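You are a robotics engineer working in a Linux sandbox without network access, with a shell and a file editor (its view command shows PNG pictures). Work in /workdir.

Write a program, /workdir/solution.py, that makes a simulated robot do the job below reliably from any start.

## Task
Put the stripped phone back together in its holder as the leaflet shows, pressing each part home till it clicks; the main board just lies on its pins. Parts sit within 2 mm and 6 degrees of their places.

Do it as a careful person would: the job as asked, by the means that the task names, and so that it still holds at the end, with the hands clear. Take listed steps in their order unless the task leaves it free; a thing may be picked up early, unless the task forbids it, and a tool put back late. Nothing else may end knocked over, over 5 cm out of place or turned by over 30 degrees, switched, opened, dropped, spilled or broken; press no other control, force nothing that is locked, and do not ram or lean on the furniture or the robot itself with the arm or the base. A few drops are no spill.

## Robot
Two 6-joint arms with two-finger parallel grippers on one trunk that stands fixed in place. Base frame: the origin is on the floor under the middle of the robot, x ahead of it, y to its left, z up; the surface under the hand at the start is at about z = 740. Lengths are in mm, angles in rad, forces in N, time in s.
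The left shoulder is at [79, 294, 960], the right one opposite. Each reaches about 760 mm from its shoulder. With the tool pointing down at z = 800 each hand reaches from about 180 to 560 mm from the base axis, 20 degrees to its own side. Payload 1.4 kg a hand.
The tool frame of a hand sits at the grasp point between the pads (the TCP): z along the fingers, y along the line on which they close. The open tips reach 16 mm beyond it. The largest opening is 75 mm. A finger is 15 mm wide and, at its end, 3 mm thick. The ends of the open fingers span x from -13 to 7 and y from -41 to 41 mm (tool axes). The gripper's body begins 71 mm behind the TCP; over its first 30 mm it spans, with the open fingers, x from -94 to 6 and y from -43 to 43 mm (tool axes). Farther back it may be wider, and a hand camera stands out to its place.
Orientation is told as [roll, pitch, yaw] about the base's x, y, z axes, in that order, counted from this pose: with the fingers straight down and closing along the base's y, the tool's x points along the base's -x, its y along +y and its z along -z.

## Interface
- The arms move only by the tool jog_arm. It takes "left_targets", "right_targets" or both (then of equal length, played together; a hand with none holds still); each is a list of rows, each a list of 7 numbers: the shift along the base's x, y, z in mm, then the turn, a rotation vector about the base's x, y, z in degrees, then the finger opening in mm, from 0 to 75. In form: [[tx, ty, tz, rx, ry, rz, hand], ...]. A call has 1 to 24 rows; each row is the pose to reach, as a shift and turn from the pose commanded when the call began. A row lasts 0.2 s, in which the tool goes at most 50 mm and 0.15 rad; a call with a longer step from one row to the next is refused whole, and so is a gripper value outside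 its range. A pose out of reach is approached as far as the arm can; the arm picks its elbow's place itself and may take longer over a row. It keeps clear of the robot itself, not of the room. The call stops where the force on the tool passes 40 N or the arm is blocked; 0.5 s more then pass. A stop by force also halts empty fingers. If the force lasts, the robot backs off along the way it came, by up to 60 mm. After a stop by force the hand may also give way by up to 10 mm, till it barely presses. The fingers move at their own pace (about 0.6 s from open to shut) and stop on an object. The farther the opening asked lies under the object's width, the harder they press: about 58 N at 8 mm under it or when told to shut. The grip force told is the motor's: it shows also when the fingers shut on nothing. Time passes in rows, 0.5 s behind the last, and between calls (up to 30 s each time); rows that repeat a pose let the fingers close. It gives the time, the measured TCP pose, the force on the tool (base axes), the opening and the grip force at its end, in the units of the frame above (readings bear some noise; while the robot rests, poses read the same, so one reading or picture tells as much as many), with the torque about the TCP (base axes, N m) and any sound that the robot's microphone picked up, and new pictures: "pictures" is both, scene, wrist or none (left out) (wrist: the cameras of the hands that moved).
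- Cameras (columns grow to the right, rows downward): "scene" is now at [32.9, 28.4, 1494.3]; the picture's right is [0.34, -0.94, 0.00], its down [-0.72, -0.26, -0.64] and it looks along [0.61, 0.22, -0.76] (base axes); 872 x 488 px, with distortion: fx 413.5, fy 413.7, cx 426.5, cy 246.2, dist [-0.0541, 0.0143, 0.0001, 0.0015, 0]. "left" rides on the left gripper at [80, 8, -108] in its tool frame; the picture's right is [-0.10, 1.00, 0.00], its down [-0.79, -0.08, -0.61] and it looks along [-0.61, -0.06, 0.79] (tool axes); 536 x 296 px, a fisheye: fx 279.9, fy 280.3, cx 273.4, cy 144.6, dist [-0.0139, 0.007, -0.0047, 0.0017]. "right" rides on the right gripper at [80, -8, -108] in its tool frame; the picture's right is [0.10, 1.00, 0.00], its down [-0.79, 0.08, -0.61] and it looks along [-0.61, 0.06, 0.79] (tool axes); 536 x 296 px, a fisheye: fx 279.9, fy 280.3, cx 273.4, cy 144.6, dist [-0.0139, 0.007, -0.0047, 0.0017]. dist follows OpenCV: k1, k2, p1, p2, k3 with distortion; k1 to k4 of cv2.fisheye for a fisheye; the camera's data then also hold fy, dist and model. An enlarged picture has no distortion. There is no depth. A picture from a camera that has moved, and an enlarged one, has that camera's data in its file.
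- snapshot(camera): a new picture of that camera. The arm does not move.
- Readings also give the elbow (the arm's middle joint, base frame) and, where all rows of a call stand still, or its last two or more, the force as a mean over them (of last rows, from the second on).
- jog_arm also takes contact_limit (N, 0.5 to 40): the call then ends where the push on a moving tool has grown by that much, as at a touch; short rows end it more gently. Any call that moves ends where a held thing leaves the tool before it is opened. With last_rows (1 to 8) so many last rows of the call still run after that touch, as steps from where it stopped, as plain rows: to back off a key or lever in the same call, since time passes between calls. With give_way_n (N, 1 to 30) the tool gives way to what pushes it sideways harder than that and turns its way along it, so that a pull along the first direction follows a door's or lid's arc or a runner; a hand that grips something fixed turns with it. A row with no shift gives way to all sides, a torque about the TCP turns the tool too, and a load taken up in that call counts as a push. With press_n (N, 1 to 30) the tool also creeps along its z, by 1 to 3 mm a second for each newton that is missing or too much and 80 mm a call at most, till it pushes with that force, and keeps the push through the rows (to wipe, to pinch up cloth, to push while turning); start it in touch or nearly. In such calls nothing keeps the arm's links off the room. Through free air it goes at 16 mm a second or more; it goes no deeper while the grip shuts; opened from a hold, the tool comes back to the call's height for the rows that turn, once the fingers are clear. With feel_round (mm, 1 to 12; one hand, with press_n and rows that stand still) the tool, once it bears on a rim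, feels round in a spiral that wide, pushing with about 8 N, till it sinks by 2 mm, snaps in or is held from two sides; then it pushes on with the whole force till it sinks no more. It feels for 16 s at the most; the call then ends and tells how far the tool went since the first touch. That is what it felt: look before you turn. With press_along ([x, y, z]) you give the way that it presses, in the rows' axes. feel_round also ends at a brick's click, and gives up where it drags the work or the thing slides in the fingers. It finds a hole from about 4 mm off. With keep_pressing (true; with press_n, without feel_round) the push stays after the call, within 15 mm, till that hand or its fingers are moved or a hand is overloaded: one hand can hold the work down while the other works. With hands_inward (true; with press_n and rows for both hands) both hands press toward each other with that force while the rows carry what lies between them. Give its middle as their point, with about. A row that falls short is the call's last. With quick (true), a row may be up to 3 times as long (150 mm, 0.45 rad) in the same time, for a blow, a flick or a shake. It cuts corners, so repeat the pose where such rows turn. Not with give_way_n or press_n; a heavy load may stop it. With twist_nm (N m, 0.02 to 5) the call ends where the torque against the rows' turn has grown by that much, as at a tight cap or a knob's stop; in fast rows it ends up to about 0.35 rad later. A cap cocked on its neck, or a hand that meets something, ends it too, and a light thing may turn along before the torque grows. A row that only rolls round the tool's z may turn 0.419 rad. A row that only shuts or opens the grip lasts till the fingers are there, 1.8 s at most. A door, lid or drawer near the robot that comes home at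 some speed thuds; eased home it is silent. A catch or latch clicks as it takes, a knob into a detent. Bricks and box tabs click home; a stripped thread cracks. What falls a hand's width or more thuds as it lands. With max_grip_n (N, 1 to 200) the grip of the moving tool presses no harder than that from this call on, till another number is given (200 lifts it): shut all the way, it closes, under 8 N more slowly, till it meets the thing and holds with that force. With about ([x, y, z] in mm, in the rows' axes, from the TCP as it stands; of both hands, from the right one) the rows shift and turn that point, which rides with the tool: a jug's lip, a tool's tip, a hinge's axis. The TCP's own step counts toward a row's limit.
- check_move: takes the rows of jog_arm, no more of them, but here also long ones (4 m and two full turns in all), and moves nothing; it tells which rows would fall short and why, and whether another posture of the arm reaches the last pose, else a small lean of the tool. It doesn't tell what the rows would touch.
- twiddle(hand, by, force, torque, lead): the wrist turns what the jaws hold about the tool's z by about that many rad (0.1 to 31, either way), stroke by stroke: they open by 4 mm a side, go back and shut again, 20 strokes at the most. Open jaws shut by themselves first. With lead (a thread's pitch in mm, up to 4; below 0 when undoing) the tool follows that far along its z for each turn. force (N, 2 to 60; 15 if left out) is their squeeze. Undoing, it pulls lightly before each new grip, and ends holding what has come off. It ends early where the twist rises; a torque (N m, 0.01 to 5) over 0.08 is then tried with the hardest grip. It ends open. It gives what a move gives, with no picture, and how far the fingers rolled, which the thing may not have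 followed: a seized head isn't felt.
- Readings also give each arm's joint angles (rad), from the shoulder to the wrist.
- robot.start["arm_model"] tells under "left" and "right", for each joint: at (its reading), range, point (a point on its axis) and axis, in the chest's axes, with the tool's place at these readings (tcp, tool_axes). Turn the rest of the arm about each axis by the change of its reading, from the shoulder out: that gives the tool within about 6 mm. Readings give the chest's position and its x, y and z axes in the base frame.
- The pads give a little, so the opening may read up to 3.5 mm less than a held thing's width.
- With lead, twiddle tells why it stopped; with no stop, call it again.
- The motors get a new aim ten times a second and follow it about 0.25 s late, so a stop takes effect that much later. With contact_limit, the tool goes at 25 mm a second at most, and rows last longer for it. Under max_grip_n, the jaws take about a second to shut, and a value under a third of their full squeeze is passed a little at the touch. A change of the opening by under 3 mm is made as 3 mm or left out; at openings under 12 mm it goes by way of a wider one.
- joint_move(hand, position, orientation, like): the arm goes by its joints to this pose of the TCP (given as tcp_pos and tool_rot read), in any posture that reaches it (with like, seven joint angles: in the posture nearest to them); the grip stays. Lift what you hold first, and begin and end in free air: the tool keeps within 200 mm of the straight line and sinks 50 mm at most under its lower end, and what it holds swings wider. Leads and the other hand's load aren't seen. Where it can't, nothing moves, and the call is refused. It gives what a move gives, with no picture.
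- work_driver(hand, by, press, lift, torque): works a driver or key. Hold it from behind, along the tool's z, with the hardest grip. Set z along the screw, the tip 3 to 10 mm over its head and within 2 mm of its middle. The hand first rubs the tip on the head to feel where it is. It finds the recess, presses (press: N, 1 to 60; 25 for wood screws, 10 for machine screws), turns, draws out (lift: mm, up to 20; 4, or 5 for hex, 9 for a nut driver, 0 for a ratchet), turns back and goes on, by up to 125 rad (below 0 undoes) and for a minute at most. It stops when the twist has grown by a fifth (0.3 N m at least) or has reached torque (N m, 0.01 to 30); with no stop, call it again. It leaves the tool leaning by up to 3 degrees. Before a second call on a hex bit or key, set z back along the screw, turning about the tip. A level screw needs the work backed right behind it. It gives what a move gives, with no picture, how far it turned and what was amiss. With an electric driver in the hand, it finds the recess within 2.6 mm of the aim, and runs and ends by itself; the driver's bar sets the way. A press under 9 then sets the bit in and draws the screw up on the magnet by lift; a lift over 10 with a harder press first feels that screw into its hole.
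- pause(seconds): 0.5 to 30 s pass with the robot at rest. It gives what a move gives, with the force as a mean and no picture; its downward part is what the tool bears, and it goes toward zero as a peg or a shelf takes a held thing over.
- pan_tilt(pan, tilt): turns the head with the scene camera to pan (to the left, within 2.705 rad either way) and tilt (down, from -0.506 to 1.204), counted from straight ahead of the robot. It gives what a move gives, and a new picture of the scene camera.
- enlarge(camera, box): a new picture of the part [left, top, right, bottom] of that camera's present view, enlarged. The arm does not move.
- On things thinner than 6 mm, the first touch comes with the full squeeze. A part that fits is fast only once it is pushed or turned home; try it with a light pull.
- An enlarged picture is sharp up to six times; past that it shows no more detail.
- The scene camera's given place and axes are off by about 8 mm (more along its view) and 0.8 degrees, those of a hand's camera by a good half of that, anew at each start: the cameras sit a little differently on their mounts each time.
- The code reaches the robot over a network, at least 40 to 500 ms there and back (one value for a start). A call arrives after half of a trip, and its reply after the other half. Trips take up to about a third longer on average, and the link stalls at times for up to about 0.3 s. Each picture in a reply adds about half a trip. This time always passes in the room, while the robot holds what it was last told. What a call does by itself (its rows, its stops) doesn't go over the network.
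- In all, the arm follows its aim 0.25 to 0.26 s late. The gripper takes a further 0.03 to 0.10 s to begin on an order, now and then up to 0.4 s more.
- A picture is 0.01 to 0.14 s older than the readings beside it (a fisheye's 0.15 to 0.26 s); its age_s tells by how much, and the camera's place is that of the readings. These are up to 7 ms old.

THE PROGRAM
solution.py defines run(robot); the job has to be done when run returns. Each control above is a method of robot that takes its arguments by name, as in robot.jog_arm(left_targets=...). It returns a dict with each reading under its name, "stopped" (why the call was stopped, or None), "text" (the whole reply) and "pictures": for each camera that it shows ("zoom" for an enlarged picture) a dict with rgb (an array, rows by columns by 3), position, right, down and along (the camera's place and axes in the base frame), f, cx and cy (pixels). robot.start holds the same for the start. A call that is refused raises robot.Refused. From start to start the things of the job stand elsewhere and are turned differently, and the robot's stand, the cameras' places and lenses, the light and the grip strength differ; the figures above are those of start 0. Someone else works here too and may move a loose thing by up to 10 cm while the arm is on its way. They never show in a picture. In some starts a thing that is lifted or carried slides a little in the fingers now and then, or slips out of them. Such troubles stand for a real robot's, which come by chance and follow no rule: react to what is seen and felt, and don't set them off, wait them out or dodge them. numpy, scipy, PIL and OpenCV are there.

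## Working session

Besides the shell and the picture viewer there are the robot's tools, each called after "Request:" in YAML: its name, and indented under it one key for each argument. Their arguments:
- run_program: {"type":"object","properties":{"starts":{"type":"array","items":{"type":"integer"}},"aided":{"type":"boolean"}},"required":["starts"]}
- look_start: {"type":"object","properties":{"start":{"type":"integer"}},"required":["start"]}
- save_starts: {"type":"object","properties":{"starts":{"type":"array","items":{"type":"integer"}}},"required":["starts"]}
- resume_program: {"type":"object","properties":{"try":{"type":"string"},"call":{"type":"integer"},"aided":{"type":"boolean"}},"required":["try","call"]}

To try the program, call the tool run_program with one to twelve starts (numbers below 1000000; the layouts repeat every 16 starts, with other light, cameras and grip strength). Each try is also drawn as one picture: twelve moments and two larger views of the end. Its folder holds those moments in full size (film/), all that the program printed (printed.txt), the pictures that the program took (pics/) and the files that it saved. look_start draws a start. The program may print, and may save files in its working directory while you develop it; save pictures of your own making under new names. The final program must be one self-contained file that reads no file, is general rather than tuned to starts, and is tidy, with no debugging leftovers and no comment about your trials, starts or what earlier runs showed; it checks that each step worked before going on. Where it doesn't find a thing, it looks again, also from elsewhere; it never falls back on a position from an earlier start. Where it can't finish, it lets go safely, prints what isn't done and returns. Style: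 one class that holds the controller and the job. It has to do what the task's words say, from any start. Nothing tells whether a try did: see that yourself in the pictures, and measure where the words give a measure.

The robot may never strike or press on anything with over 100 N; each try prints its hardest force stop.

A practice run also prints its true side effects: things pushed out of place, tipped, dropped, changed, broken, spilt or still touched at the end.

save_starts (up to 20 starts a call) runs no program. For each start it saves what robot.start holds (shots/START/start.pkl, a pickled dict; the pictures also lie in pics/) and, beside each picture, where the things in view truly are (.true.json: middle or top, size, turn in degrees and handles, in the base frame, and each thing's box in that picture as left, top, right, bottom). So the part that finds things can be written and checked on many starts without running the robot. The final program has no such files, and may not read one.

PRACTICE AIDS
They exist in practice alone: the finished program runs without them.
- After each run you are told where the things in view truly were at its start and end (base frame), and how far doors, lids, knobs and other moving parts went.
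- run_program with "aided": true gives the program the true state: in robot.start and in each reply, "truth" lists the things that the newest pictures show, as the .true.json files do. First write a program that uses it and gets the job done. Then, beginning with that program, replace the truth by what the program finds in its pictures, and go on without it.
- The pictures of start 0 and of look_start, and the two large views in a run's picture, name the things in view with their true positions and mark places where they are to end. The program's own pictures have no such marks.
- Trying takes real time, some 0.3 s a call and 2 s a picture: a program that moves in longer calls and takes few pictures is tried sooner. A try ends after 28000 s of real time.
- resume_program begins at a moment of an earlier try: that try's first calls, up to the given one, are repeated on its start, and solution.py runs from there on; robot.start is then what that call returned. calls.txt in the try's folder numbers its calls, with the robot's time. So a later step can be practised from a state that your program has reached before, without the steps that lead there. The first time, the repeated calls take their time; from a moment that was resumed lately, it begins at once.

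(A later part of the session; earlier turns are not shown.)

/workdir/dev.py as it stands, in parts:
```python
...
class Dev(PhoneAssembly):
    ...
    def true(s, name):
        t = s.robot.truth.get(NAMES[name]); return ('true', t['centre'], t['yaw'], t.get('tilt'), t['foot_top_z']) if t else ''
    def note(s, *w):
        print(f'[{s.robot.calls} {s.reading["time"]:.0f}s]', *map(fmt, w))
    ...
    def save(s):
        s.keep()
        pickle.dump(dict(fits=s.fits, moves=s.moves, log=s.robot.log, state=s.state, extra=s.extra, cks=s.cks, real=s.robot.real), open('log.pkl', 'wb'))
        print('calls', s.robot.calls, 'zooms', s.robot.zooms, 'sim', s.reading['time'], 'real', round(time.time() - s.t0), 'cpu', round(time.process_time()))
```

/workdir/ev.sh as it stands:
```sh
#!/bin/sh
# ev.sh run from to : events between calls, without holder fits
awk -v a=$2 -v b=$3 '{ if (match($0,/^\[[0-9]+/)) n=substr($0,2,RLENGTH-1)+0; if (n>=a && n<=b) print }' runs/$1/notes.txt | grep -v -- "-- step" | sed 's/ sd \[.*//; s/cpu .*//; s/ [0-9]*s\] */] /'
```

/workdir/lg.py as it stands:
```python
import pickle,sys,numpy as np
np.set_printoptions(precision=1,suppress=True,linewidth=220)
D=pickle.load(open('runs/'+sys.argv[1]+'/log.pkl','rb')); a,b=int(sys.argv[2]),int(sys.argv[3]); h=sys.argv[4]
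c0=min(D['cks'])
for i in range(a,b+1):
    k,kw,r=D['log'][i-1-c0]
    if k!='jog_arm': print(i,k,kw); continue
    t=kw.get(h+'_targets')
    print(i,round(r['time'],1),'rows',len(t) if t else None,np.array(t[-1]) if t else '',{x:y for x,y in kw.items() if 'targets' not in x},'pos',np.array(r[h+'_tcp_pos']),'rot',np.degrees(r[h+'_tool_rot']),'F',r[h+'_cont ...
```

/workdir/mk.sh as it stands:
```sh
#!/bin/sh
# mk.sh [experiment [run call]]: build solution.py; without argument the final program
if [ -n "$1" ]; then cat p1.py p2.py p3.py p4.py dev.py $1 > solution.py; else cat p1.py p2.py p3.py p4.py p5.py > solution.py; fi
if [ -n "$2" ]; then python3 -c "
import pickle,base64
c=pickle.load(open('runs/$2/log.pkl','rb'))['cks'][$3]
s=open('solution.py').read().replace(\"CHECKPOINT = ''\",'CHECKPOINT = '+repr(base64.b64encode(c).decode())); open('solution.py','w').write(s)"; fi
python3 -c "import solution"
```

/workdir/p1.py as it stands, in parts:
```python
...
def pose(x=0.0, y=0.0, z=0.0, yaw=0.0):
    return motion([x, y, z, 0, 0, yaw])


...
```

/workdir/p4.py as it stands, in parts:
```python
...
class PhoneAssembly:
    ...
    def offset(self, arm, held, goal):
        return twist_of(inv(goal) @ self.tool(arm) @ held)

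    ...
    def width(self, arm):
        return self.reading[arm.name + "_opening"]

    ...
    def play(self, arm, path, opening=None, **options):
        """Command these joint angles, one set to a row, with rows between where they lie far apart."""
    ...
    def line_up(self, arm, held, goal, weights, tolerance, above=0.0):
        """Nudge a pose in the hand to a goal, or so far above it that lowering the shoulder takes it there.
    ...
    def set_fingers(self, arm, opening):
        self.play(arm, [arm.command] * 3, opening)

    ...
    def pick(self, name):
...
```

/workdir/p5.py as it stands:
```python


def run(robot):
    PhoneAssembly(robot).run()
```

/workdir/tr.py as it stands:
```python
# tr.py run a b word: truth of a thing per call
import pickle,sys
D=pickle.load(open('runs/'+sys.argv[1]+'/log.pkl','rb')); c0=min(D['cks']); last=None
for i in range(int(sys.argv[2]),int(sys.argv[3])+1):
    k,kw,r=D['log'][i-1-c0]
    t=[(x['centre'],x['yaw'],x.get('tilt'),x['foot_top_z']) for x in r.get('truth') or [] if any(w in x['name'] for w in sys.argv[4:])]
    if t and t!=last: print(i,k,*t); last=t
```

```bash
cd /workdir && cat x5.py; ls runs | sed 's/_start.*//' | uniq -c | tail -12; cat runs/028*/printed.txt | head -60;  ./ev.sh 033_start70 303 380 | cut -c1-200 | grep -v "fit#.* H " | head -70
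```

```text
class X(Dev):
    def close_on(s, arm, name):
        off = s.offset(arm, inv(s.plan.tool) @ s.plan.frame, s.places[name] @ s.plan.frame); out = []
        def rec(): out.append((s.width(arm), s.true(name)[3], s.true(name)[4][1]))
        rec()
        if s.mode in ('n7', 'deep', 'shallow'): s.play(arm, [arm.command] * 5, 0, max_grip_n=7)
        if s.mode == 'n3': s.play(arm, [arm.command] * 10, 0, max_grip_n=3)
        if s.mode == 'n1': s.play(arm, [arm.command] * 14, 0, max_grip_n=1)
        if s.mode == 'pos':
            s.play(arm, [arm.command] * 4, 32.5, max_grip_n=3); rec()
            s.play(arm, [arm.command] * 4, 29, max_grip_n=3)
        rec()
        s.play(arm, [arm.command] * 3, 0, max_grip_n=22); rec()
        s.note('=====', s.mode, off, out, s.true(name)[1:3])


def run(robot):
    job = X(robot); name = 'shield'
    try:
        for job.mode in ['n7', 'n3', 'n1', 'deep'] * 8:
            PARTS[name].grip = 5.2 if job.mode == 'deep' else 3.6
            try: job.pick(name)
            except Trouble as e: print(e); job.anchor(); continue
            arm = job.plan.arm
            if not arm.load: continue
            job.places[name] = arm.load.origin; arm.load = None
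            job.set_fingers(arm, 44); job.lift(arm, -10)
    finally:
        job.save()
      8 022
      1 023
      8 024
     12 025
      8 026
     12 027
      1 028
      1 029
      2 030
      2 031
     12 032
      8 033
[34 71s] PLAN shield left 0 34 0.80 from [-104.4 6.0 -22.5 0.0 -0.0 30.0] to [0.0 28.0 4.0 0.0 0.0 0.0] cpu 1.20
[38 84s]     fit#0 shield 0.94 153 [-3.3 -1.7 -0.4 0.3 0.3 1.7] sd [0.04 0.64 0.41]
[38 84s]   lined 0 [5.8 2.2 18.5 -0.2 -1.8 -2.1]
[42 90s]   lined 4 [0.6 -0.8 -0.4 -1.8 -1.0 -0.9]
[44 95s] ===== n7 [0.6 -0.8 -0.4 -1.8 -1.0 -0.9] [(55.9, 0, 758.0), (29.6, 0, 758.0), (29.2, 0, 758.0)] ([535.0, 80.0, 756.0] -58.00)
[46 99s] PLAN shield left 0 34 0.80 from [-105.6 4.1 -22.5 0.1 0.1 31.7] to [0.0 28.0 4.0 0.0 0.0 0.0] cpu 1.21
[49 104s]     fit#1 shield 0.93 149 [0.0 -0.1 -0.1 0.2 0.1 0.2] sd [0.03 0.59 0.37]
[51 106s]   lined 2 [6.4 1.4 17.7 0.6 -2.1 -0.6]
[55 112s]   lined 4 [-1.5 0.8 -0.4 -0.7 -0.7 0.2]
[57 118s] ===== n3 [-1.5 0.8 -0.4 -0.7 -0.7 0.2] [(56.2, 0, 758.0), (29.6, 2, 760.0), (29.2, 2, 760.0)] ([534.0, 81.0, 758.0] -58.00)
[59 121s] PLAN shield left 0 34 0.80 from [-105.5 4.0 -22.5 0.2 0.2 31.9] to [0.0 28.0 4.0 0.0 0.0 0.0] cpu 1.25
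[62 126s]     fit#2 shield 0.95 151 [-1.0 -0.6 -0.1 0.1 0.1 -0.3] sd [0.02 0.59 0.36]
[62 126s]   lined 0 [5.8 3.8 16.5 0.1 -2.2 0.3]
[68 135s]   lined 6 [-1.4 -0.2 -0.1 -2.2 -1.8 -0.3]
[70 142s] ===== n1 [-1.4 -0.2 -0.1 -2.2 -1.8 -0.3] [(56.2, 0, 758.0), (30.0, 1, 759.0), (29.2, 1, 759.0)] ([534.0, 81.0, 756.0] -58.00)
[72 145s] PLAN shield left 0 34 0.80 from [-105.8 3.3 -22.5 0.3 0.2 31.6] to [0.0 28.0 4.0 0.0 0.0 0.0] cpu 1.21
[75 150s]     fit#3 shield 0.95 150 [-1.0 0.5 -0.0 0.2 0.1 0.4] sd [0.03 0.61 0.37]
[75 150s]   lined 0 [4.4 2.4 15.8 0.1 -1.9 -0.8]
[80 157s]   lined 5 [-0.2 -0.3 -0.2 -0.1 -0.6 0.5]
[82 162s] STOPPED stopped in row 4 (left hand): the held thing left the tool; the commanded pose is now the measured one [28.9, 75.1]
the left arm was stopped
calls 82 zooms 4 sim 161.8 real 110 cpu 6
[303] fit#61 main board 0.91 117 [-0.7 -0.4 -1.2 -1.3 0.2 0.1]
[303] INSPECTED [-0.1 0.5 -0.2 -1.3 0.2 -0.1] (0.56 0.51) (true [558.0, -25.0, 781.0] -90.00 0 [779.0, 783.0])
[303] PLAN shield left 0 30 0.76 from [-104.4 6.0 -22.5 -0.0 0.0 30.0] to [0.0 28.0 4.0 0.0 0.0 0.0] 
[306] fit#62 shield 0.91 152 [-2.9 0.1 -0.4 0.3 0.2 2.0]
[310] lined 4 [6.7 2.1 11.1 1.1 -1.4 -1.0]
[313] lined 3 [-0.1 0.3 0.2 1.4 -0.7 -0.5]
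[315] gripped [(29.0, 6.9), (28.7, 21.9)] [0.6 0.3 0.2 1.5 -0.9 -0.5]
[318] fit#64 shield WIDE 0.41 85 [-0.8 -6.2 -2.1 -12.3 13.1 -2.2]
[322] fit#65 shield WIDE 0.89 123 [-0.6 -0.5 2.5 2.0 16.9 1.8]
With the shield: it is not clear how it sits in the fingers.
[325] fit#67 shield 0.32 82 [-0.3 -1.0 -0.5 -1.9 1.7 -0.3]
With the shield: it is not clear how it sits in the fingers.
[326] STOPPED stopped in row 6 (left hand): the held thing left the tool; the commanded pose is now the measured one [0.0, 4.9]
With the shield: it has slipped out of the fingers.
[333] FOUND shield [-39.5 -67.5 -18.0 -0.0 -0.0 -90.0] (true [583.0, 32.0, 757.0] 101.00 143 [746.0, 769.0])
[333] PLAN shield right 0 30 3.55 from [-39.5 -67.5 -18.0 0.0 0.0 90.0] to [0.0 28.0 4.0 0.0 0.0 0.0] 
[336] fit#69 shield 0.65 23 [0.4 -0.1 -0.6 -1.1 -5.3 -3.4]
[336] fit#70 shield 0.00 0 [0.0 0.0 -0.0 0.0 0.0 0.0]
[336] fit#71 shield 0.00 0 [0.0 0.0 -0.0 -0.0 -0.0 -0.0]
[336] fit#72 shield 0.00 0 [0.0 0.0 -0.0 0.0 0.0 0.0]
[336] fit#73 shield 0.58 26 [-0.4 -2.7 2.0 -18.4 -11.8 1.6]
[336] fit#74 shield 0.54 28 [0.2 1.2 0.5 14.6 4.5 6.9]
[336] fit#75 shield 0.74 27 [1.9 3.0 -0.7 -9.5 -22.8 2.6]
[336] fit#76 shield 0.00 0 [0.0 -0.0 0.0 -0.0 0.0 0.0]
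[336] fit#77 shield 0.00 0 [-0.0 0.0 0.0 0.0 0.0 0.0]
[336] fit#78 shield 0.76 21 [-0.2 1.2 0.3 -4.7 -0.2 0.1]
[336] fit#79 shield 0.00 0 [-0.0 0.0 0.0 0.0 -0.0 -0.0]
With the shield: it is not where it was.
[341] FOUND shield [-40.7 24.3 -18.0 -0.0 -0.0 -90.0] (true [583.0, 32.0, 757.0] 101.00 143 [746.0, 769.0])
[341] PLAN shield left 0 34 3.64 from [-40.7 24.3 -18.0 -0.0 -0.0 -90.0] to [0.0 28.0 4.0 0.0 0.0 0.0] 
[344] fit#81 shield 0.48 77 [0.8 -2.5 -2.4 1.2 -1.3 -1.2]
[344] fit#82 shield 0.66 79 [-7.8 -0.4 -6.8 1.8 19.1 -3.3]
[344] fit#83 shield 0.47 86 [-0.6 -1.3 1.1 0.8 1.6 2.4]
[344] fit#84 shield 0.36 42 [-6.5 -0.4 -4.2 1.6 -3.6 -2.0]
[344] fit#85 shield 0.52 85 [0.2 -0.4 -1.4 -7.6 0.8 -2.5]
[344] fit#86 shield 0.62 95 [1.5 0.2 2.2 4.0 2.6 1.3]
[344] fit#87 shield 0.91 82 [-0.6 0.5 2.7 5.1 -12.2 -0.8]
[344] fit#88 shield 0.77 39 [-4.1 0.8 -5.2 2.5 11.5 -3.1]
[344] fit#89 shield 0.00 0 [0.0 0.0 0.0 0.0 0.0 -0.0]
[344] fit#90 shield 0.74 68 [0.4 0.0 -0.7 0.2 -0.1 0.0]
[344] fit#91 shield 0.00 0 [0.0 0.0 0.0 0.0 0.0 0.0]
[344] fit#92 shield 0.93 82 [0.0 0.0 0.1 0.1 -0.1 0.0]
[344] PLAN shield left 90 10 0.25 from [-57.2 53.8 -21.4 53.0 -3.1 -163.2] to [-80.0 -40.0 -30.5 0.0 0.0 -80.0] 
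[347] fit#93 shield 1.00 124 [1.6 -0.4 -0.3 0.8 0.8 -0.2]
[350] lined 3 [-5.6 15.3 16.8 1.6 1.8 -1.5]
[352] lined 2 [-1.3 7.0 5.9 1.1 0.7 -0.6]
[353] down [2.2 -4.1 -5.0 0.7 -0.5 0.3] [-8.3, 1.7, 3.2]
[356] gripped [(17.8, 5.3), (17.5, 17.4)] [1.8 -3.1 -4.2 0.7 -0.4 0.3]
[361] lined 3 [-3.0 2.4 11.3 0.7 0.8 0.2]
[362] down [1.1 0.5 0.4 -0.1 -0.2 0.1] [-8.1, 4.8, 7.0]
[365] PLAN shield right 0 30 2.05 from [-79.4 -40.6 -30.5 0.0 0.0 100.1] to [0.0 28.0 4.0 0.0 0.0 0.0] 
[370] fit#94 shield 0.88 76 [1.5 0.0 0.4 -2.1 1.1 1.0]
[370] fit#95 shield 0.42 57 [-0.3 -0.7 -0.1 -2.0 4.5 4.4]
[370] fit#96 shield 0.50 50 [1.6 2.2 -1.0 -0.3 0.8 7.4]
[370] fit#97 shield 0.88 17 [-1.2 -0.5 1.6 2.2 1.5 -0.4]
[370] fit#98 shield 0.88 76 [-0.0 0.0 -0.0 0.0 0.0 0.0]
[372] lined 2 [5.9 1.9 19.9 1.2 -2.2 -0.7]
[375] lined 3 [2.2 0.2 6.7 0.6 -1.3 -0.4]
[376] down [-0.6 -1.3 -1.4 0.3 -0.5 -0.5] [-7.6, -5.7, 6.5]
[379] gripped [(29.7, 5.4), (29.4, 17.9)] [0.2 -1.2 0.3 0.4 -0.6 -0.6]
```

```bash
cd /workdir && grep "=====\|STOPPED" runs/029*/printed.txt | cut -c1-200; ls runs/029*; grep -n "step shield" runs/033_start70/notes.txt | head -2;  grep -n "step shield" runs/033_start69/notes.txt | head -2; python3 tr.py 033_start70 312 317 shield; python3 lg.py 033_start70 312 317 left
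```

```text
[44 96s] ===== n7 [0.5 -0.8 -0.2 -0.7 -1.9 -0.6] [(55.9, 0, 758.0), (29.6, 4, 760.0), (29.2, 4, 760.0)] ([535.0, 80.0, 757.0] -59.00)
[57 118s] ===== n3 [-0.4 -0.8 -0.4 0.2 -0.2 -0.1] [(56.2, 0, 758.0), (30.0, 2, 759.0), (29.2, 2, 759.0)] ([535.0, 80.0, 757.0] -59.00)
[68 139s] ===== n1 [-0.3 -0.1 0.7 -1.6 -1.5 0.4] [(56.2, 0, 758.0), (30.0, 2, 759.0), (29.2, 2, 759.0)] ([535.0, 80.0, 757.0] -59.00)
[82 166s] ===== deep [0.0 -0.4 -0.1 0.4 -0.1 -0.8] [(44.4, 0, 758.0), (17.8, 1, 759.0), (17.4, 1, 759.0)] ([535.0, 80.0, 756.0] -60.00)
[94 190s] ===== n7 [0.8 0.9 0.4 -0.0 -1.2 0.1] [(56.2, 0, 758.0), (29.6, 6, 761.0), (29.2, 6, 761.0)] ([536.0, 79.0, 758.0] -60.00)
[105 210s] ===== n3 [-0.7 0.5 -0.0 -0.7 -1.4 -0.3] [(56.2, 0, 758.0), (30.0, 1, 759.0), (29.2, 1, 759.0)] ([536.0, 79.0, 757.0] -59.00)
[116 231s] ===== n1 [0.1 -0.6 -0.5 -2.9 -2.0 -0.6] [(56.2, 0, 758.0), (30.0, 2, 759.0), (29.2, 2, 759.0)] ([537.0, 79.0, 757.0] -58.00)
[132 260s] ===== deep [-1.1 -0.6 -0.0 0.9 -0.3 -0.9] [(44.4, 0, 758.0), (17.8, 1, 758.0), (17.4, 1, 758.0)] ([537.0, 80.0, 756.0] -58.00)
[147 287s] ===== n7 [0.3 -1.1 -0.3 0.2 -0.0 -0.3] [(56.2, 0, 758.0), (29.6, 0, 759.0), (29.2, 0, 759.0)] ([537.0, 79.0, 757.0] -58.00)
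[161 312s] ===== n3 [0.4 -0.6 -0.0 -2.3 -1.4 0.2] [(56.2, 0, 758.0), (30.0, 1, 759.0), (29.2, 1, 759.0)] ([537.0, 80.0, 757.0] -58.00)
[174 335s] ===== n1 [1.0 -1.3 0.4 -3.3 -2.3 -0.6] [(56.2, 0, 758.0), (30.0, 1, 759.0), (29.2, 1, 759.0)] ([537.0, 80.0, 757.0] -58.00)
[189 363s] ===== deep [1.5 -0.3 -0.5 -2.1 2.6 1.1] [(44.4, 0, 758.0), (17.8, 1, 760.0), (17.4, 1, 760.0)] ([537.0, 79.0, 758.0] -57.00)
[202 387s] ===== n7 [0.9 -0.8 0.5 -2.4 -1.5 -0.7] [(56.2, 0, 758.0), (29.6, 0, 758.0), (29.2, 0, 758.0)] ([537.0, 79.0, 756.0] -58.00)
[215 409s] ===== n3 [0.1 -0.7 -0.6 -1.2 -0.7 0.2] [(56.2, 0, 758.0), (30.0, 1, 759.0), (29.2, 1, 759.0)] ([537.0, 79.0, 757.0] -58.00)
[228 433s] ===== n1 [0.9 -1.1 0.6 -2.9 -1.8 0.1] [(56.2, 0, 758.0), (30.0, 0, 758.0), (29.2, 0, 758.0)] ([537.0, 79.0, 756.0] -58.00)
[243 460s] ===== deep [0.6 0.1 0.1 -0.4 0.6 0.3] [(44.4, 0, 758.0), (17.8, 4, 760.0), (17.4, 4, 760.0)] ([537.0, 79.0, 757.0] -58.00)
[259 490s] ===== n7 [0.2 0.0 0.2 1.7 -0.3 0.1] [(56.2, 0, 758.0), (29.6, 0, 759.0), (29.2, 0, 759.0)] ([537.0, 79.0, 757.0] -58.00)
[273 513s] ===== n3 [-0.2 0.3 -0.3 -1.6 -1.7 -0.0] [(56.2, 0, 758.0), (30.0, 2, 759.0), (29.2, 2, 759.0)] ([537.0, 80.0, 757.0] -58.00)
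[285 535s] ===== n1 [-0.7 0.7 0.2 -0.2 -0.7 -0.3] [(56.2, 0, 758.0), (30.0, 1, 759.0), (29.2, 1, 759.0)] ([537.0, 79.0, 757.0] -58.00)
[301 563s] ===== deep [-0.5 -0.0 0.1 -2.3 3.4 1.6] [(44.4, 0, 758.0), (17.8, 0, 758.0), (17.4, 0, 758.0)] ([537.0, 79.0, 756.0] -57.00)
[318 593s] ===== n7 [0.1 -1.4 0.0 -1.3 -1.7 0.0] [(56.2, 0, 758.0), (29.6, 1, 759.0), (29.2, 1, 759.0)] ([537.0, 79.0, 756.0] -58.00)
[331 616s] ===== n3 [0.1 -0.4 0.2 -5.6 -2.9 -0.9] [(56.2, 0, 758.0), (30.0, 3, 760.0), (29.2, 3, 760.0)] ([537.0, 79.0, 757.0] -59.00)
[343 638s] ===== n1 [0.7 0.2 1.0 -3.7 -2.4 -1.3] [(56.2, 0, 758.0), (30.0, 0, 758.0), (29.2, 1, 758.0)] ([537.0, 79.0, 756.0] -58.00)
[357 664s] ===== deep [1.6 -0.5 0.2 -2.8 3.4 1.3] [(44.4, 0, 758.0), (17.8, 3, 759.0), (17.4, 3, 759.0)] ([535.0, 78.0, 757.0] -57.00)
[369 687s] ===== n7 [0.7 -1.4 0.3 -2.7 -2.1 -0.7] [(56.2, 0, 758.0), (29.6, 1, 759.0), (29.2, 1, 759.0)] ([535.0, 78.0, 757.0] -58.00)
[384 711s] ===== n3 [-0.6 -0.4 -0.2 -0.6 -0.7 0.3] [(56.2, 0, 758.0), (30.0, 0, 759.0), (29.2, 0, 759.0)] ([535.0, 78.0, 757.0] -58.00)
[395 731s] ===== n1 [-0.1 -0.4 0.3 -1.2 -0.9 -0.5] [(56.2, 0, 758.0), (30.0, 0, 759.0), (29.2, 0, 759.0)] ([535.0, 78.0, 757.0] -58.00)
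[410 759s] ===== deep [0.3 0.1 0.5 -3.9 4.4 2.3] [(44.4, 0, 758.0), (17.8, 2, 759.0), (17.4, 2, 759.0)] ([535.0, 78.0, 757.0] -55.00)
[425 785s] ===== n7 [-0.5 -0.3 -0.1 -4.7 -3.0 -1.3] [(56.2, 0, 758.0), (29.6, 6, 761.0), (29.2, 6, 761.0)] ([534.0, 78.0, 758.0] -59.00)
[435 804s] ===== n3 [-1.6 -0.1 -0.2 0.5 -0.7 0.9] [(56.2, 0, 758.0), (30.0, 1, 759.0), (29.2, 1, 759.0)] ([534.0, 78.0, 757.0] -59.00)
[449 828s] ===== n1 [-0.4 0.4 0.2 -4.7 -3.0 -0.5] [(56.2, 0, 758.0), (29.6, 6, 761.0), (29.2, 6, 761.0)] ([534.0, 79.0, 758.0] -59.00)
[461 852s] ===== deep [1.1 -0.3 0.2 -3.7 3.8 1.3] [(44.0, 0, 758.0), (17.8, 3, 759.0), (17.4, 3, 759.0)] ([534.0, 79.0, 756.0] -58.00)
calls.txt
film
film.png
log.pkl
pics
printed.txt
solution.py
176:[303 461s] -- step shield
182:[315 480s] -- step shield
178:[267 504s] -- step shield
184:[277 526s] -- step shield
312 jog_arm ([535.0, 80.0, 756.0], -58.0, 0, [754.0, 758.0])
314 jog_arm ([534.0, 80.0, 760.0], -56.0, 16, [754.0, 766.0])
316 jog_arm ([561.0, -24.0, 803.0], -87.0, 16, [797.0, 809.0])
317 jog_arm ([561.0, -24.0, 803.0], -87.0, 16, [797.0, 810.0])
312 473.4 rows 2 [-0.3 -1.4 -0.5 -0.2  0.3 -0.6 56. ] {'quick': True} pos [532.9  71.4 778.7] rot [ -7.6 -31.5  37. ] F [2.1, -0.9, 0.1] open 54.9 0.1   real 1.0
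313 474.2 rows 1 [ 0.8  1.2  0.5  0.4 -0.4  0.5 56. ] {} pos [533.   71.6 778.7] rot [ -7.6 -31.5  37.1] F [1.9, -0.1, 0.4] open 54.9 0.2   real 1.4
314 478.7 rows 10 [ 0.  0.  0.  0. -0.  0.  0.] {'max_grip_n': 3} pos [533.3  71.1 778.8] rot [ -7.8 -31.6  37.2] F [2.1, -1.3, 0.3] open 29.0 6.9   real 5.0
315 479.9 rows 3 [ 0.  0.  0.  0. -0.  0.  0.] {'max_grip_n': 22} pos [533.3  71.1 778.8] rot [ -7.8 -31.6  37.2] F [1.1, -0.1, 0.3] open 28.7 21.9   real 2.1
316 482.8 rows 11 [  25.9 -109.5   46.8    1.    -1.5  -31.6    0. ] {} pos [559.8 -35.3 826.1] rot [ -7.2 -33.4   5.9] F [-5.4, 4.4, -0.7] open 28.7 21.3   real 3.9
317 483.6 rows 1 [ 1.   2.8  0.6  0.  -0.1  0.7  0. ] {} pos [560.3 -34.9 826.6] rot [ -7.2 -33.4   6. ] F [0.5, -1.4, 0.5] open 28.7 21.4   real 1.1
```

```bash
cd /workdir && python3 -c "
import cv2,numpy as np
a=cv2.imread('runs/032_start68/pics/358_zoom.png'); b=cv2.imread('runs/032_start68/pics/319_zoom.png'); c=cv2.imread('runs/032_start71/pics/427_zoom.png')
cv2.imwrite('pics/v.png',np.hstack([a,b,c]))"; ls runs/033_start70/pics | grep png | sed -n 52,75p | tr '\n' ' '
```

```text
371_zoom.png 372_zoom.png 373_zoom.png 377_zoom.png 379_scene.png 380_zoom.png 381_zoom.png 382_zoom.png 385_zoom.png 389_zoom.png 414_zoom.png 426_zoom.png 435_zoom.png 444_zoom.png 447_zoom.png 456_zoom.png 461_zoom.png 480_zoom.png 495_zoom.png 508_zoom.png 511_zoom.png 523_zoom.png 526_zoom.png 534_zoom.png 
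```

View /workdir/pics/v.png

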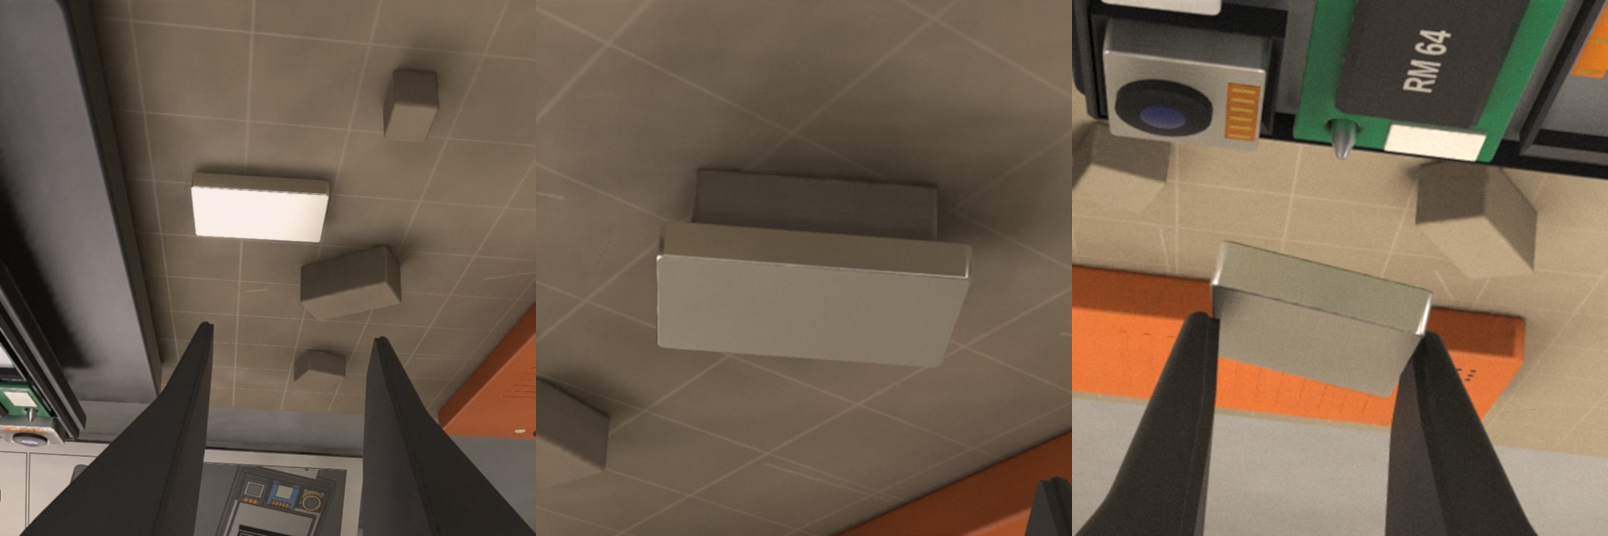

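```bash
cd /workdir && cat > x7.py <<'EOF'


class X(Dev):
    def trial(s, arm, name, mode, dx, dz):
        plan = s.plan; held = inv(plan.tool) @ plan.frame; goal = s.places[name] @ plan.frame
        s.line_up(arm, held, goal @ pose(x=dx, z=dz), [0.6, 0.5, 0.9, 10, 10, 10], 0.5)
        off = s.offset(arm, held, goal); out = []
        def rec(): t = s.true(name); out.append((s.width(arm), t[3], t[4][1]))
        if mode == 'n3': s.play(arm, [arm.command] * 10, 0, max_grip_n=3)
        if mode == 'n1': s.play(arm, [arm.command] * 14, 0, max_grip_n=1)
        if mode == 'n12': s.play(arm, [arm.command] * 5, 0, max_grip_n=12)
        if mode == 'pos':
            s.play(arm, [arm.command] * 3, 35, max_grip_n=22)
            s.play(arm, [arm.command] * 3, 31.5, max_grip_n=22); rec()
            s.play(arm, [arm.command] * 3, 28, max_grip_n=22)
        if mode == 'near':
            s.play(arm, [arm.command] * 3, 32.5, max_grip_n=22); rec()
            s.play(arm, [arm.command] * 6, 0, max_grip_n=3)
        rec()
        s.play(arm, [arm.command] * 3, 0, max_grip_n=22); rec()
        s.note('=====', mode, dx, dz, off, out, s.true(name)[1:3])
        s.set_fingers(arm, 36); s.set_fingers(arm, 50)
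    def close_on(s, arm, name):
        for rep in range(2):
            for dx in (0, 1.0, -1.0):
                for mode, dz in (('n3', 0), ('pos', 0), ('n3', -1.7), ('n12', 0), ('near', 0)):
                    try: s.trial(arm, name, mode, dx, dz)
                    except Trouble as e:
                        print(e); s.set_fingers(arm, 50); s.jolted = False
                    if s.true(name)[1][2] < 753: raise KeyboardInterrupt
        raise KeyboardInterrupt


def run(robot):
    job = X(robot)
    try: job.pick('shield')
    except KeyboardInterrupt: pass
    finally: job.save()
EOF
./mk.sh x7.py 033_start70 303
```

```text
(no output)
```

Request:
resume_program:
  try: "033_start70"
  call: 303
  aided: true

```text
start 70: the program ran to its end; ended at 777 s after 207 calls; force stops 0; side effects: none; picture: runs/034_start70/film.png
truly, at the start (base frame, mm): main board middle [464.0, 155.0, 756.0], turned -80.0 degrees; processor shield middle [535.0, 80.0, 756.0], turned -58.0 degrees; camera unit middle [595.0, 80.0, 758.0], turned -108.0 degrees; earpiece unit middle [600.0, -130.0, 757.0], turned -78.0 degrees; charging port unit middle [540.0, -133.0, 757.0], turned -160.0 degrees; loudspeaker unit middle [480.0, -130.0, 757.0], turned -65.0 degrees; vibration motor middle [475.0, 80.0, 757.0], turned -90.0 degrees; slim battery middle [560.0, -210.0, 757.0], turned -106.0 degrees; back cover middle [578.0, 165.0, 751.0], turned -90.0 degrees; clamped phone frame middle [530.0, -25.0, 765.0], turned -90.0 degrees; beige job board middle [530.0, -25.0, 748.0], turned -90.0 degrees
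truly, at the end (base frame, mm): main board middle [558.0, -25.0, 781.0], turned -90.0 degrees; processor shield middle [534.0, 80.0, 756.0], turned -58.0 degrees; camera unit middle [581.0, -10.0, 781.0], turned -89.0 degrees; earpiece unit middle [584.0, -38.0, 780.0], turned -89.0 degrees; charging port unit middle [478.0, -25.0, 780.0], turned -90.0 degrees; loudspeaker unit middle [479.0, -42.0, 780.0], turned -90.0 degrees; vibration motor middle [478.0, -8.0, 780.0], turned -88.0 degrees; slim battery middle [560.0, -210.0, 757.0], turned -106.0 degrees; back cover middle [578.0, 165.0, 751.0], turned -90.0 degrees; clamped phone frame middle [530.0, -25.0, 765.0], turned -90.0 degrees; beige job board middle [530.0, -25.0, 748.0], turned -90.0 degrees; rugged phone leaflet middle [784.0, -52.0, 873.0], turned -95.0 degrees
.1, 0, 758.0), (29.4, 0, 758.0), (29.4, 0, 758.0)] ([535.0, 80.0, 756.0] -58.00)
[428 650s]   lined 2 [0.2 -0.2 0.4 -1.7 -1.6 0.4]
[430 655s] ===== n3 0 -1.70 [0.2 -0.2 -1.3 -1.7 -1.6 0.4] [(29.7, 5, 761.0), (29.4, 5, 761.0)] ([535.0, 80.0, 758.0] -58.00)
[438 665s]   lined 6 [-0.2 -0.1 -0.2 -0.5 -0.9 0.1]
[440 669s] ===== n12 0 0 [-0.2 -0.1 -0.2 -0.5 -0.9 0.1] [(29.4, 3, 761.0), (29.4, 3, 761.0)] ([534.0, 81.0, 758.0] -58.00)
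[442 672s]   lined 0 [-0.2 -0.3 -0.3 -0.5 -0.9 0.1]
[445 678s] ===== near 0 0 [-0.2 -0.3 -0.3 -0.5 -0.9 0.1] [(32.5, 0, 758.0), (29.7, 1, 759.0), (29.4, 1, 759.0)] ([535.0, 81.0, 756.0] -58.00)
[451 684s]   lined 4 [-0.1 -0.8 0.2 0.4 -0.4 -0.5]
[453 689s] ===== n3 1.00 0 [0.9 -0.8 0.2 0.4 -0.4 -0.5] [(29.7, 1, 759.0), (29.4, 1, 759.0)] ([535.0, 80.0, 756.0] -59.00)
[455 692s]   lined 0 [-0.1 -0.7 0.2 0.4 -0.4 -0.5]
[459 697s] ===== pos 1.00 0 [0.9 -0.7 0.2 0.4 -0.4 -0.5] [(31.5, 0, 758.0), (29.4, 2, 759.0), (29.4, 2, 759.0)] ([535.0, 80.0, 757.0] -59.00)
[463 702s]   lined 2 [-0.2 -0.5 0.3 -1.3 -1.4 -0.4]
[465 708s] ===== n3 1.00 -1.70 [0.8 -0.5 -1.4 -1.3 -1.4 -0.4] [(29.7, 3, 759.0), (29.4, 3, 759.0)] ([535.0, 79.0, 757.0] -59.00)
[469 713s]   lined 2 [-0.5 0.2 -0.2 0.1 -0.6 -0.3]
[471 717s] ===== n12 1.00 0 [0.5 0.2 -0.2 0.1 -0.6 -0.3] [(29.0, 12, 764.0), (29.0, 12, 764.0)] ([535.0, 80.0, 759.0] -58.00)
[473 720s]   lined 0 [-0.3 0.3 -0.1 0.1 -0.7 -0.3]
[476 725s] ===== near 1.00 0 [0.7 0.3 -0.1 0.1 -0.7 -0.3] [(32.2, 0, 758.0), (29.7, 3, 760.0), (29.4, 3, 760.0)] ([535.0, 80.0, 757.0] -58.00)
[481 731s]   lined 3 [-0.4 -0.1 0.2 0.6 -0.2 0.5]
[483 736s] ===== n3 -1.00 0 [-1.4 -0.1 0.2 0.6 -0.2 0.5] [(29.7, 0, 759.0), (29.4, 0, 759.0)] ([534.0, 81.0, 757.0] -57.00)
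[485 739s]   lined 0 [-0.2 0.2 0.2 0.6 -0.2 0.6]
[489 744s] ===== pos -1.00 0 [-1.2 0.2 0.2 0.6 -0.2 0.6] [(31.5, 0, 758.0), (29.4, 0, 758.0), (29.4, 0, 758.0)] ([534.0, 81.0, 756.0] -57.00)
[494 750s]   lined 3 [0.3 -0.4 0.5 -1.1 -1.2 0.7]
[496 756s] ===== n3 -1.00 -1.70 [-0.7 -0.4 -1.2 -1.1 -1.2 0.7] [(29.7, 6, 761.0), (29.4, 6, 761.0)] ([534.0, 80.0, 758.0] -58.00)
[501 762s]   lined 3 [0.2 -0.3 0.1 0.5 -0.4 0.6]
[503 766s] ===== n12 -1.00 0 [-0.8 -0.3 0.1 0.5 -0.4 0.6] [(29.7, 2, 759.0), (29.4, 2, 759.0)] ([534.0, 80.0, 757.0] -58.00)
[505 769s]   lined 0 [-0.0 -0.1 0.2 0.5 -0.4 0.6]
[508 774s] ===== near -1.00 0 [-1.0 -0.1 0.2 0.5 -0.4 0.6] [(32.5, 0, 758.0), (29.7, 1, 759.0), (29.4, 1, 759.0)] ([534.0, 80.0, 757.0] -58.00)
calls 510 zooms 1 sim 777.3 real 337 cpu 3
```

```bash
cd /workdir && grep "=====" runs/034*/printed.txt | sed 's/.*===== //' | sort -s -k1,1 -k3,3 | cut -c1-170; python3 lg.py 034_start70 312 324 left
```

```text
n12 0 0 [0.7 -0.4 0.1 -0.3 -0.8 -0.9] [(29.4, 8, 763.0), (29.0, 8, 763.0)] ([535.0, 80.0, 759.0] -59.00)
n12 1.00 0 [1.3 0.2 0.2 -0.6 -1.2 -0.4] [(29.4, 7, 762.0), (29.0, 7, 762.0)] ([536.0, 79.0, 758.0] -59.00)
n12 -1.00 0 [-0.1 0.1 0.3 -0.6 -0.4 -1.4] [(29.4, 2, 759.0), (29.4, 2, 759.0)] ([535.0, 81.0, 757.0] -59.00)
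n12 0 0 [-0.2 -0.1 -0.2 -0.5 -0.9 0.1] [(29.4, 3, 761.0), (29.4, 3, 761.0)] ([534.0, 81.0, 758.0] -58.00)
n12 1.00 0 [0.5 0.2 -0.2 0.1 -0.6 -0.3] [(29.0, 12, 764.0), (29.0, 12, 764.0)] ([535.0, 80.0, 759.0] -58.00)
n12 -1.00 0 [-0.8 -0.3 0.1 0.5 -0.4 0.6] [(29.7, 2, 759.0), (29.4, 2, 759.0)] ([534.0, 80.0, 757.0] -58.00)
n3 0 -1.70 [-0.4 1.0 -1.6 -2.3 -1.9 -0.5] [(29.7, 4, 761.0), (29.0, 4, 761.0)] ([535.0, 81.0, 758.0] -58.00)
n3 1.00 -1.70 [0.2 1.1 -1.2 -2.3 -2.2 -0.1] [(29.4, 6, 761.0), (29.0, 6, 761.0)] ([535.0, 80.0, 758.0] -58.00)
n3 -1.00 -1.70 [-0.0 -0.6 -1.3 -2.2 -1.2 -1.7] [(29.7, 0, 758.0), (29.4, 0, 758.0)] ([535.0, 81.0, 756.0] -59.00)
n3 0 -1.70 [0.2 -0.2 -1.3 -1.7 -1.6 0.4] [(29.7, 5, 761.0), (29.4, 5, 761.0)] ([535.0, 80.0, 758.0] -58.00)
n3 1.00 -1.70 [0.8 -0.5 -1.4 -1.3 -1.4 -0.4] [(29.7, 3, 759.0), (29.4, 3, 759.0)] ([535.0, 79.0, 757.0] -59.00)
n3 -1.00 -1.70 [-0.7 -0.4 -1.2 -1.1 -1.2 0.7] [(29.7, 6, 761.0), (29.4, 6, 761.0)] ([534.0, 80.0, 758.0] -58.00)
n3 0 0 [0.4 -0.6 0.2 -3.3 -2.4 -0.9] [(17.8, 5, 761.0), (0.0, 0, 758.0)] ([536.0, 79.0, 756.0] -58.00)
n3 1.00 0 [0.8 -0.3 0.1 -0.3 -0.8 -0.9] [(29.7, 2, 759.0), (29.4, 2, 759.0)] ([535.0, 80.0, 757.0] -59.00)
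n3 -1.00 0 [-0.9 0.5 -0.2 -0.4 -0.6 -0.8] [(29.7, 0, 758.0), (29.4, 0, 758.0)] ([535.0, 81.0, 756.0] -59.00)
n3 0 0 [-0.1 0.2 -0.4 -0.4 -1.0 0.3] [(29.7, 7, 762.0), (29.0, 7, 762.0)] ([535.0, 80.0, 758.0] -58.00)
n3 1.00 0 [0.9 -0.8 0.2 0.4 -0.4 -0.5] [(29.7, 1, 759.0), (29.4, 1, 759.0)] ([535.0, 80.0, 756.0] -59.00)
n3 -1.00 0 [-1.4 -0.1 0.2 0.6 -0.2 0.5] [(29.7, 0, 759.0), (29.4, 0, 759.0)] ([534.0, 81.0, 757.0] -57.00)
near 0 0 [0.7 -0.2 0.1 -0.3 -0.8 -0.9] [(32.2, 0, 758.0), (29.7, 1, 759.0), (29.4, 1, 759.0)] ([535.0, 80.0, 757.0] -59.00)
near 1.00 0 [1.5 -0.1 0.2 -0.6 -1.2 -0.4] [(32.2, 0, 758.0), (29.7, 3, 760.0), (29.4, 3, 760.0)] ([536.0, 79.0, 757.0] -59.00)
near -1.00 0 [-1.1 0.6 0.0 -0.4 -0.5 -0.3] [(32.9, 0, 758.0), (29.4, 5, 761.0), (29.0, 5, 761.0)] ([534.0, 81.0, 758.0] -58.00)
near 0 0 [-0.2 -0.3 -0.3 -0.5 -0.9 0.1] [(32.5, 0, 758.0), (29.7, 1, 759.0), (29.4, 1, 759.0)] ([535.0, 81.0, 756.0] -58.00)
near 1.00 0 [0.7 0.3 -0.1 0.1 -0.7 -0.3] [(32.2, 0, 758.0), (29.7, 3, 760.0), (29.4, 3, 760.0)] ([535.0, 80.0, 757.0] -58.00)
near -1.00 0 [-1.0 -0.1 0.2 0.5 -0.4 0.6] [(32.5, 0, 758.0), (29.7, 1, 759.0), (29.4, 1, 759.0)] ([534.0, 80.0, 757.0] -58.00)
pos 0 0 [0.0 -1.0 -0.6 -0.8 -1.2 0.6] [(31.1, 0, 758.0), (29.4, 2, 762.0), (29.4, 2, 762.0)] ([535.0, 80.0, 759.0] -58.00)
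pos 1.00 0 [1.0 -0.2 0.0 -0.3 -0.8 -0.9] [(31.8, 0, 758.0), (29.7, 2, 759.0), (29.4, 2, 759.0)] ([535.0, 80.0, 757.0] -59.00)
pos -1.00 0 [-0.4 0.4 -0.0 -0.4 -0.6 -0.8] [(31.1, 0, 758.0), (29.4, 0, 758.0), (29.4, 0, 758.0)] ([535.0, 81.0, 756.0] -59.00)
pos 0 0 [0.1 -0.1 -0.3 -0.4 -1.0 0.3] [(31.1, 0, 758.0), (29.4, 0, 758.0), (29.4, 0, 758.0)] ([535.0, 80.0, 756.0] -58.00)
pos 1.00 0 [0.9 -0.7 0.2 0.4 -0.4 -0.5] [(31.5, 0, 758.0), (29.4, 2, 759.0), (29.4, 2, 759.0)] ([535.0, 80.0, 757.0] -59.00)
pos -1.00 0 [-1.2 0.2 0.2 0.6 -0.2 0.6] [(31.5, 0, 758.0), (29.4, 0, 758.0), (29.4, 0, 758.0)] ([534.0, 81.0, 756.0] -57.00)
312 473.1 rows 4 [ 0.9  0.9  1.2 -3.4  2.5 -0.2 56. ] {} pos [535.4  71.8 780.7] rot [ -9.  -28.   37.9] F [-1.1, 1.1, 0.4] open 54.9 0.1   real 1.2
313 474.2 rows 2 [ 1.7 -0.5  0.8  0.  -0.6 -0.  56. ] {'quick': True} pos [534.8  73.3 779.9] rot [ -9.2 -26.8  37.8] F [0.1, 0.7, 0.2] open 54.9 0.0   real 1.9
314 475.0 rows 1 [-0.6  1.5 -0.8 -0.8  0.8 -0.1 56. ] {} pos [534.7  73.  779.9] rot [ -9.1 -27.   37.7] F [0.4, -0.1, 0.3] open 54.9 0.0   real 0.7
315 475.9 rows 1 [-0.1 -0.3 -0.   0.1 -0.1 -0.1 56. ] {} pos [534.7  73.1 779.9] rot [ -9.1 -27.   37.7] F [-0.1, 0.3, -0.2] open 54.9 0.1   real 0.7
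316 476.9 rows 2 [ 0.   0.1  0.   0.   0.   0.  56. ] {'quick': True} pos [533.9  72.1 779.5] rot [ -9.  -26.8  37. ] F [-2.2, 1.0, 0.9] open 54.9 0.1   real 0.9
317 477.7 rows 1 [-0.8 -1.  -0.4 -0.   0.2 -0.6 56. ] {} pos [533.8  71.9 779.6] rot [ -9.  -26.8  36.9] F [-0.7, 0.7, 0.3] open 54.9 0.1   real 0.8
318 485.1 rows 10 [ 0.  0.  0. -0. -0.  0.  0.] {'max_grip_n': 3} pos [533.2  75.1 781.9] rot [ -8.2 -27.2  36.8] F [-2.4, 0.6, 1.4] open 17.8 2.1   real 11.0
319 486.5 rows 3 [ 0.  0.  0. -0. -0.  0.  0.] {'max_grip_n': 22} pos [534.1  75.7 782.8] rot [ -8.2 -27.5  36.8] F [-2.8, 1.5, 0.6] open 0.0 15.9   real 2.2
320 487.9 rows 3 [ 0.  0.  0. -0. -0.  0. 36.] {} pos [535.7  74.7 783.4] rot [ -8.7 -27.6  37. ] F [0.2, -0.6, 1.3] open 36.0 0.1   real 1.1
321 489.4 rows 3 [ 0.  0.  0. -0. -0.  0. 50.] {} pos [535.5  74.6 783.3] rot [ -8.6 -27.6  37. ] F [-1.7, 1.1, 0.9] open 50.0 0.2   real 1.2
322 490.8 rows 4 [ 0.2 -0.5  1.6  1.6 -1.2  1.5 50. ] {} pos [534.9  71.2 784.2] rot [ -8.7 -28.7  38.1] F [-1.0, 1.8, 0.7] open 50.0 0.0   real 1.2
323 491.9 rows 2 [ 0.8 -0.4  3.1 -0.3 -0.1 -0.2 50. ] {'quick': True} pos [533.7  72.2 779.2] rot [ -7.9 -29.3  38.3] F [4.6, -2.8, -0.5] open 50.0 0.1   real 1.0
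324 492.7 rows 1 [-1.2  1.  -5.   0.9 -0.   0.6 50. ] {} pos [533.1  71.6 778.3] rot [ -7.9 -29.1  38.2] F [0.7, -2.1, 0.3] open 50.0 0.2   real 0.7
```

```bash
cd /workdir && cat > x7.py <<'EOF'

SEQ = dict(A=(35, 31.5, 28), B=(32.5, 29.3), C=(29,), D=(33, 30, 27))

class X(Dev):
    def trial(s, arm, name, mode, dx, dz):
        plan = s.plan; held = inv(plan.tool) @ plan.frame; goal = s.places[name] @ plan.frame
        s.line_up(arm, held, goal @ pose(x=dx, z=dz), [0.6, 0.5, 0.9, 10, 10, 10], 0.5)
        off = s.offset(arm, held, goal); out = []
        def rec(): t = s.true(name); out.append((s.width(arm), s.reading[arm.name + '_gripper_force'], t[3], t[4][1]))
        for o in SEQ[mode]:
            s.play(arm, [arm.command] * 3, o, max_grip_n=22)
            if o < 32: rec()
        s.play(arm, [arm.command] * 3, 0, max_grip_n=22); rec()
        s.note('=====', mode, dx, dz, off, out)
        s.set_fingers(arm, 36); s.set_fingers(arm, 50)
    def close_on(s, arm, name):
        for dz in (0, -1, 0, -1):
            for dx in (0, 1.0, -1.0):
                for mode in SEQ:
                    try: s.trial(arm, name, mode, dx, dz)
                    except Trouble as e:
                        print(e); s.set_fingers(arm, 50); s.jolted = False
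                    if s.true(name)[1][2] < 753: raise KeyboardInterrupt
        raise KeyboardInterrupt


def run(robot):
    import sys
    out = sys.stdout; sys.stdout = open('notes.txt', 'w')
    job = X(robot)
    try: job.pick('shield')
    except KeyboardInterrupt: pass
    finally: job.save(); sys.stdout.close(); sys.stdout = out
EOF
./mk.sh x7.py 033_start69 267
```

```text
(no output)
```

Request:
resume_program:
  try: "033_start69"
  call: 267
  aided: true

```text
start 69: the program ran to its end; ended at 1039 s after 309 calls; force stops 0; side effects: none; picture: runs/035_start69/film.png
truly, at the start (base frame, mm): main board middle [464.0, 155.0, 756.0], turned -80.0 degrees; processor shield middle [535.0, 80.0, 756.0], turned -58.0 degrees; camera unit middle [595.0, 80.0, 758.0], turned -108.0 degrees; earpiece unit middle [600.0, -130.0, 757.0], turned -78.0 degrees; charging port unit middle [540.0, -133.0, 757.0], turned -160.0 degrees; loudspeaker unit middle [480.0, -130.0, 757.0], turned -65.0 degrees; vibration motor middle [475.0, 80.0, 757.0], turned -90.0 degrees; slim battery middle [560.0, -210.0, 757.0], turned -106.0 degrees; back cover middle [578.0, 165.0, 751.0], turned -90.0 degrees; clamped phone frame middle [530.0, -25.0, 765.0], turned -90.0 degrees; beige job board middle [530.0, -25.0, 748.0], turned -90.0 degrees
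truly, at the end (base frame, mm): main board middle [558.0, -25.0, 781.0], turned -90.0 degrees; processor shield middle [536.0, 81.0, 756.0], turned -59.0 degrees; camera unit middle [581.0, -10.0, 781.0], turned -90.0 degrees; earpiece unit middle [584.0, -38.0, 780.0], turned -89.0 degrees; charging port unit middle [478.0, -25.0, 780.0], turned -90.0 degrees; loudspeaker unit middle [479.0, -42.0, 780.0], turned -90.0 degrees; vibration motor middle [478.0, -8.0, 780.0], turned -92.0 degrees; slim battery middle [560.0, -210.0, 757.0], turned -106.0 degrees; back cover middle [578.0, 165.0, 751.0], turned -90.0 degrees; clamped phone frame middle [530.0, -25.0, 765.0], turned -90.0 degrees; beige job board middle [530.0, -25.0, 748.0], turned -90.0 degrees; rugged phone leaflet middle [806.0, -54.0, 873.0], turned -93.0 degrees
```

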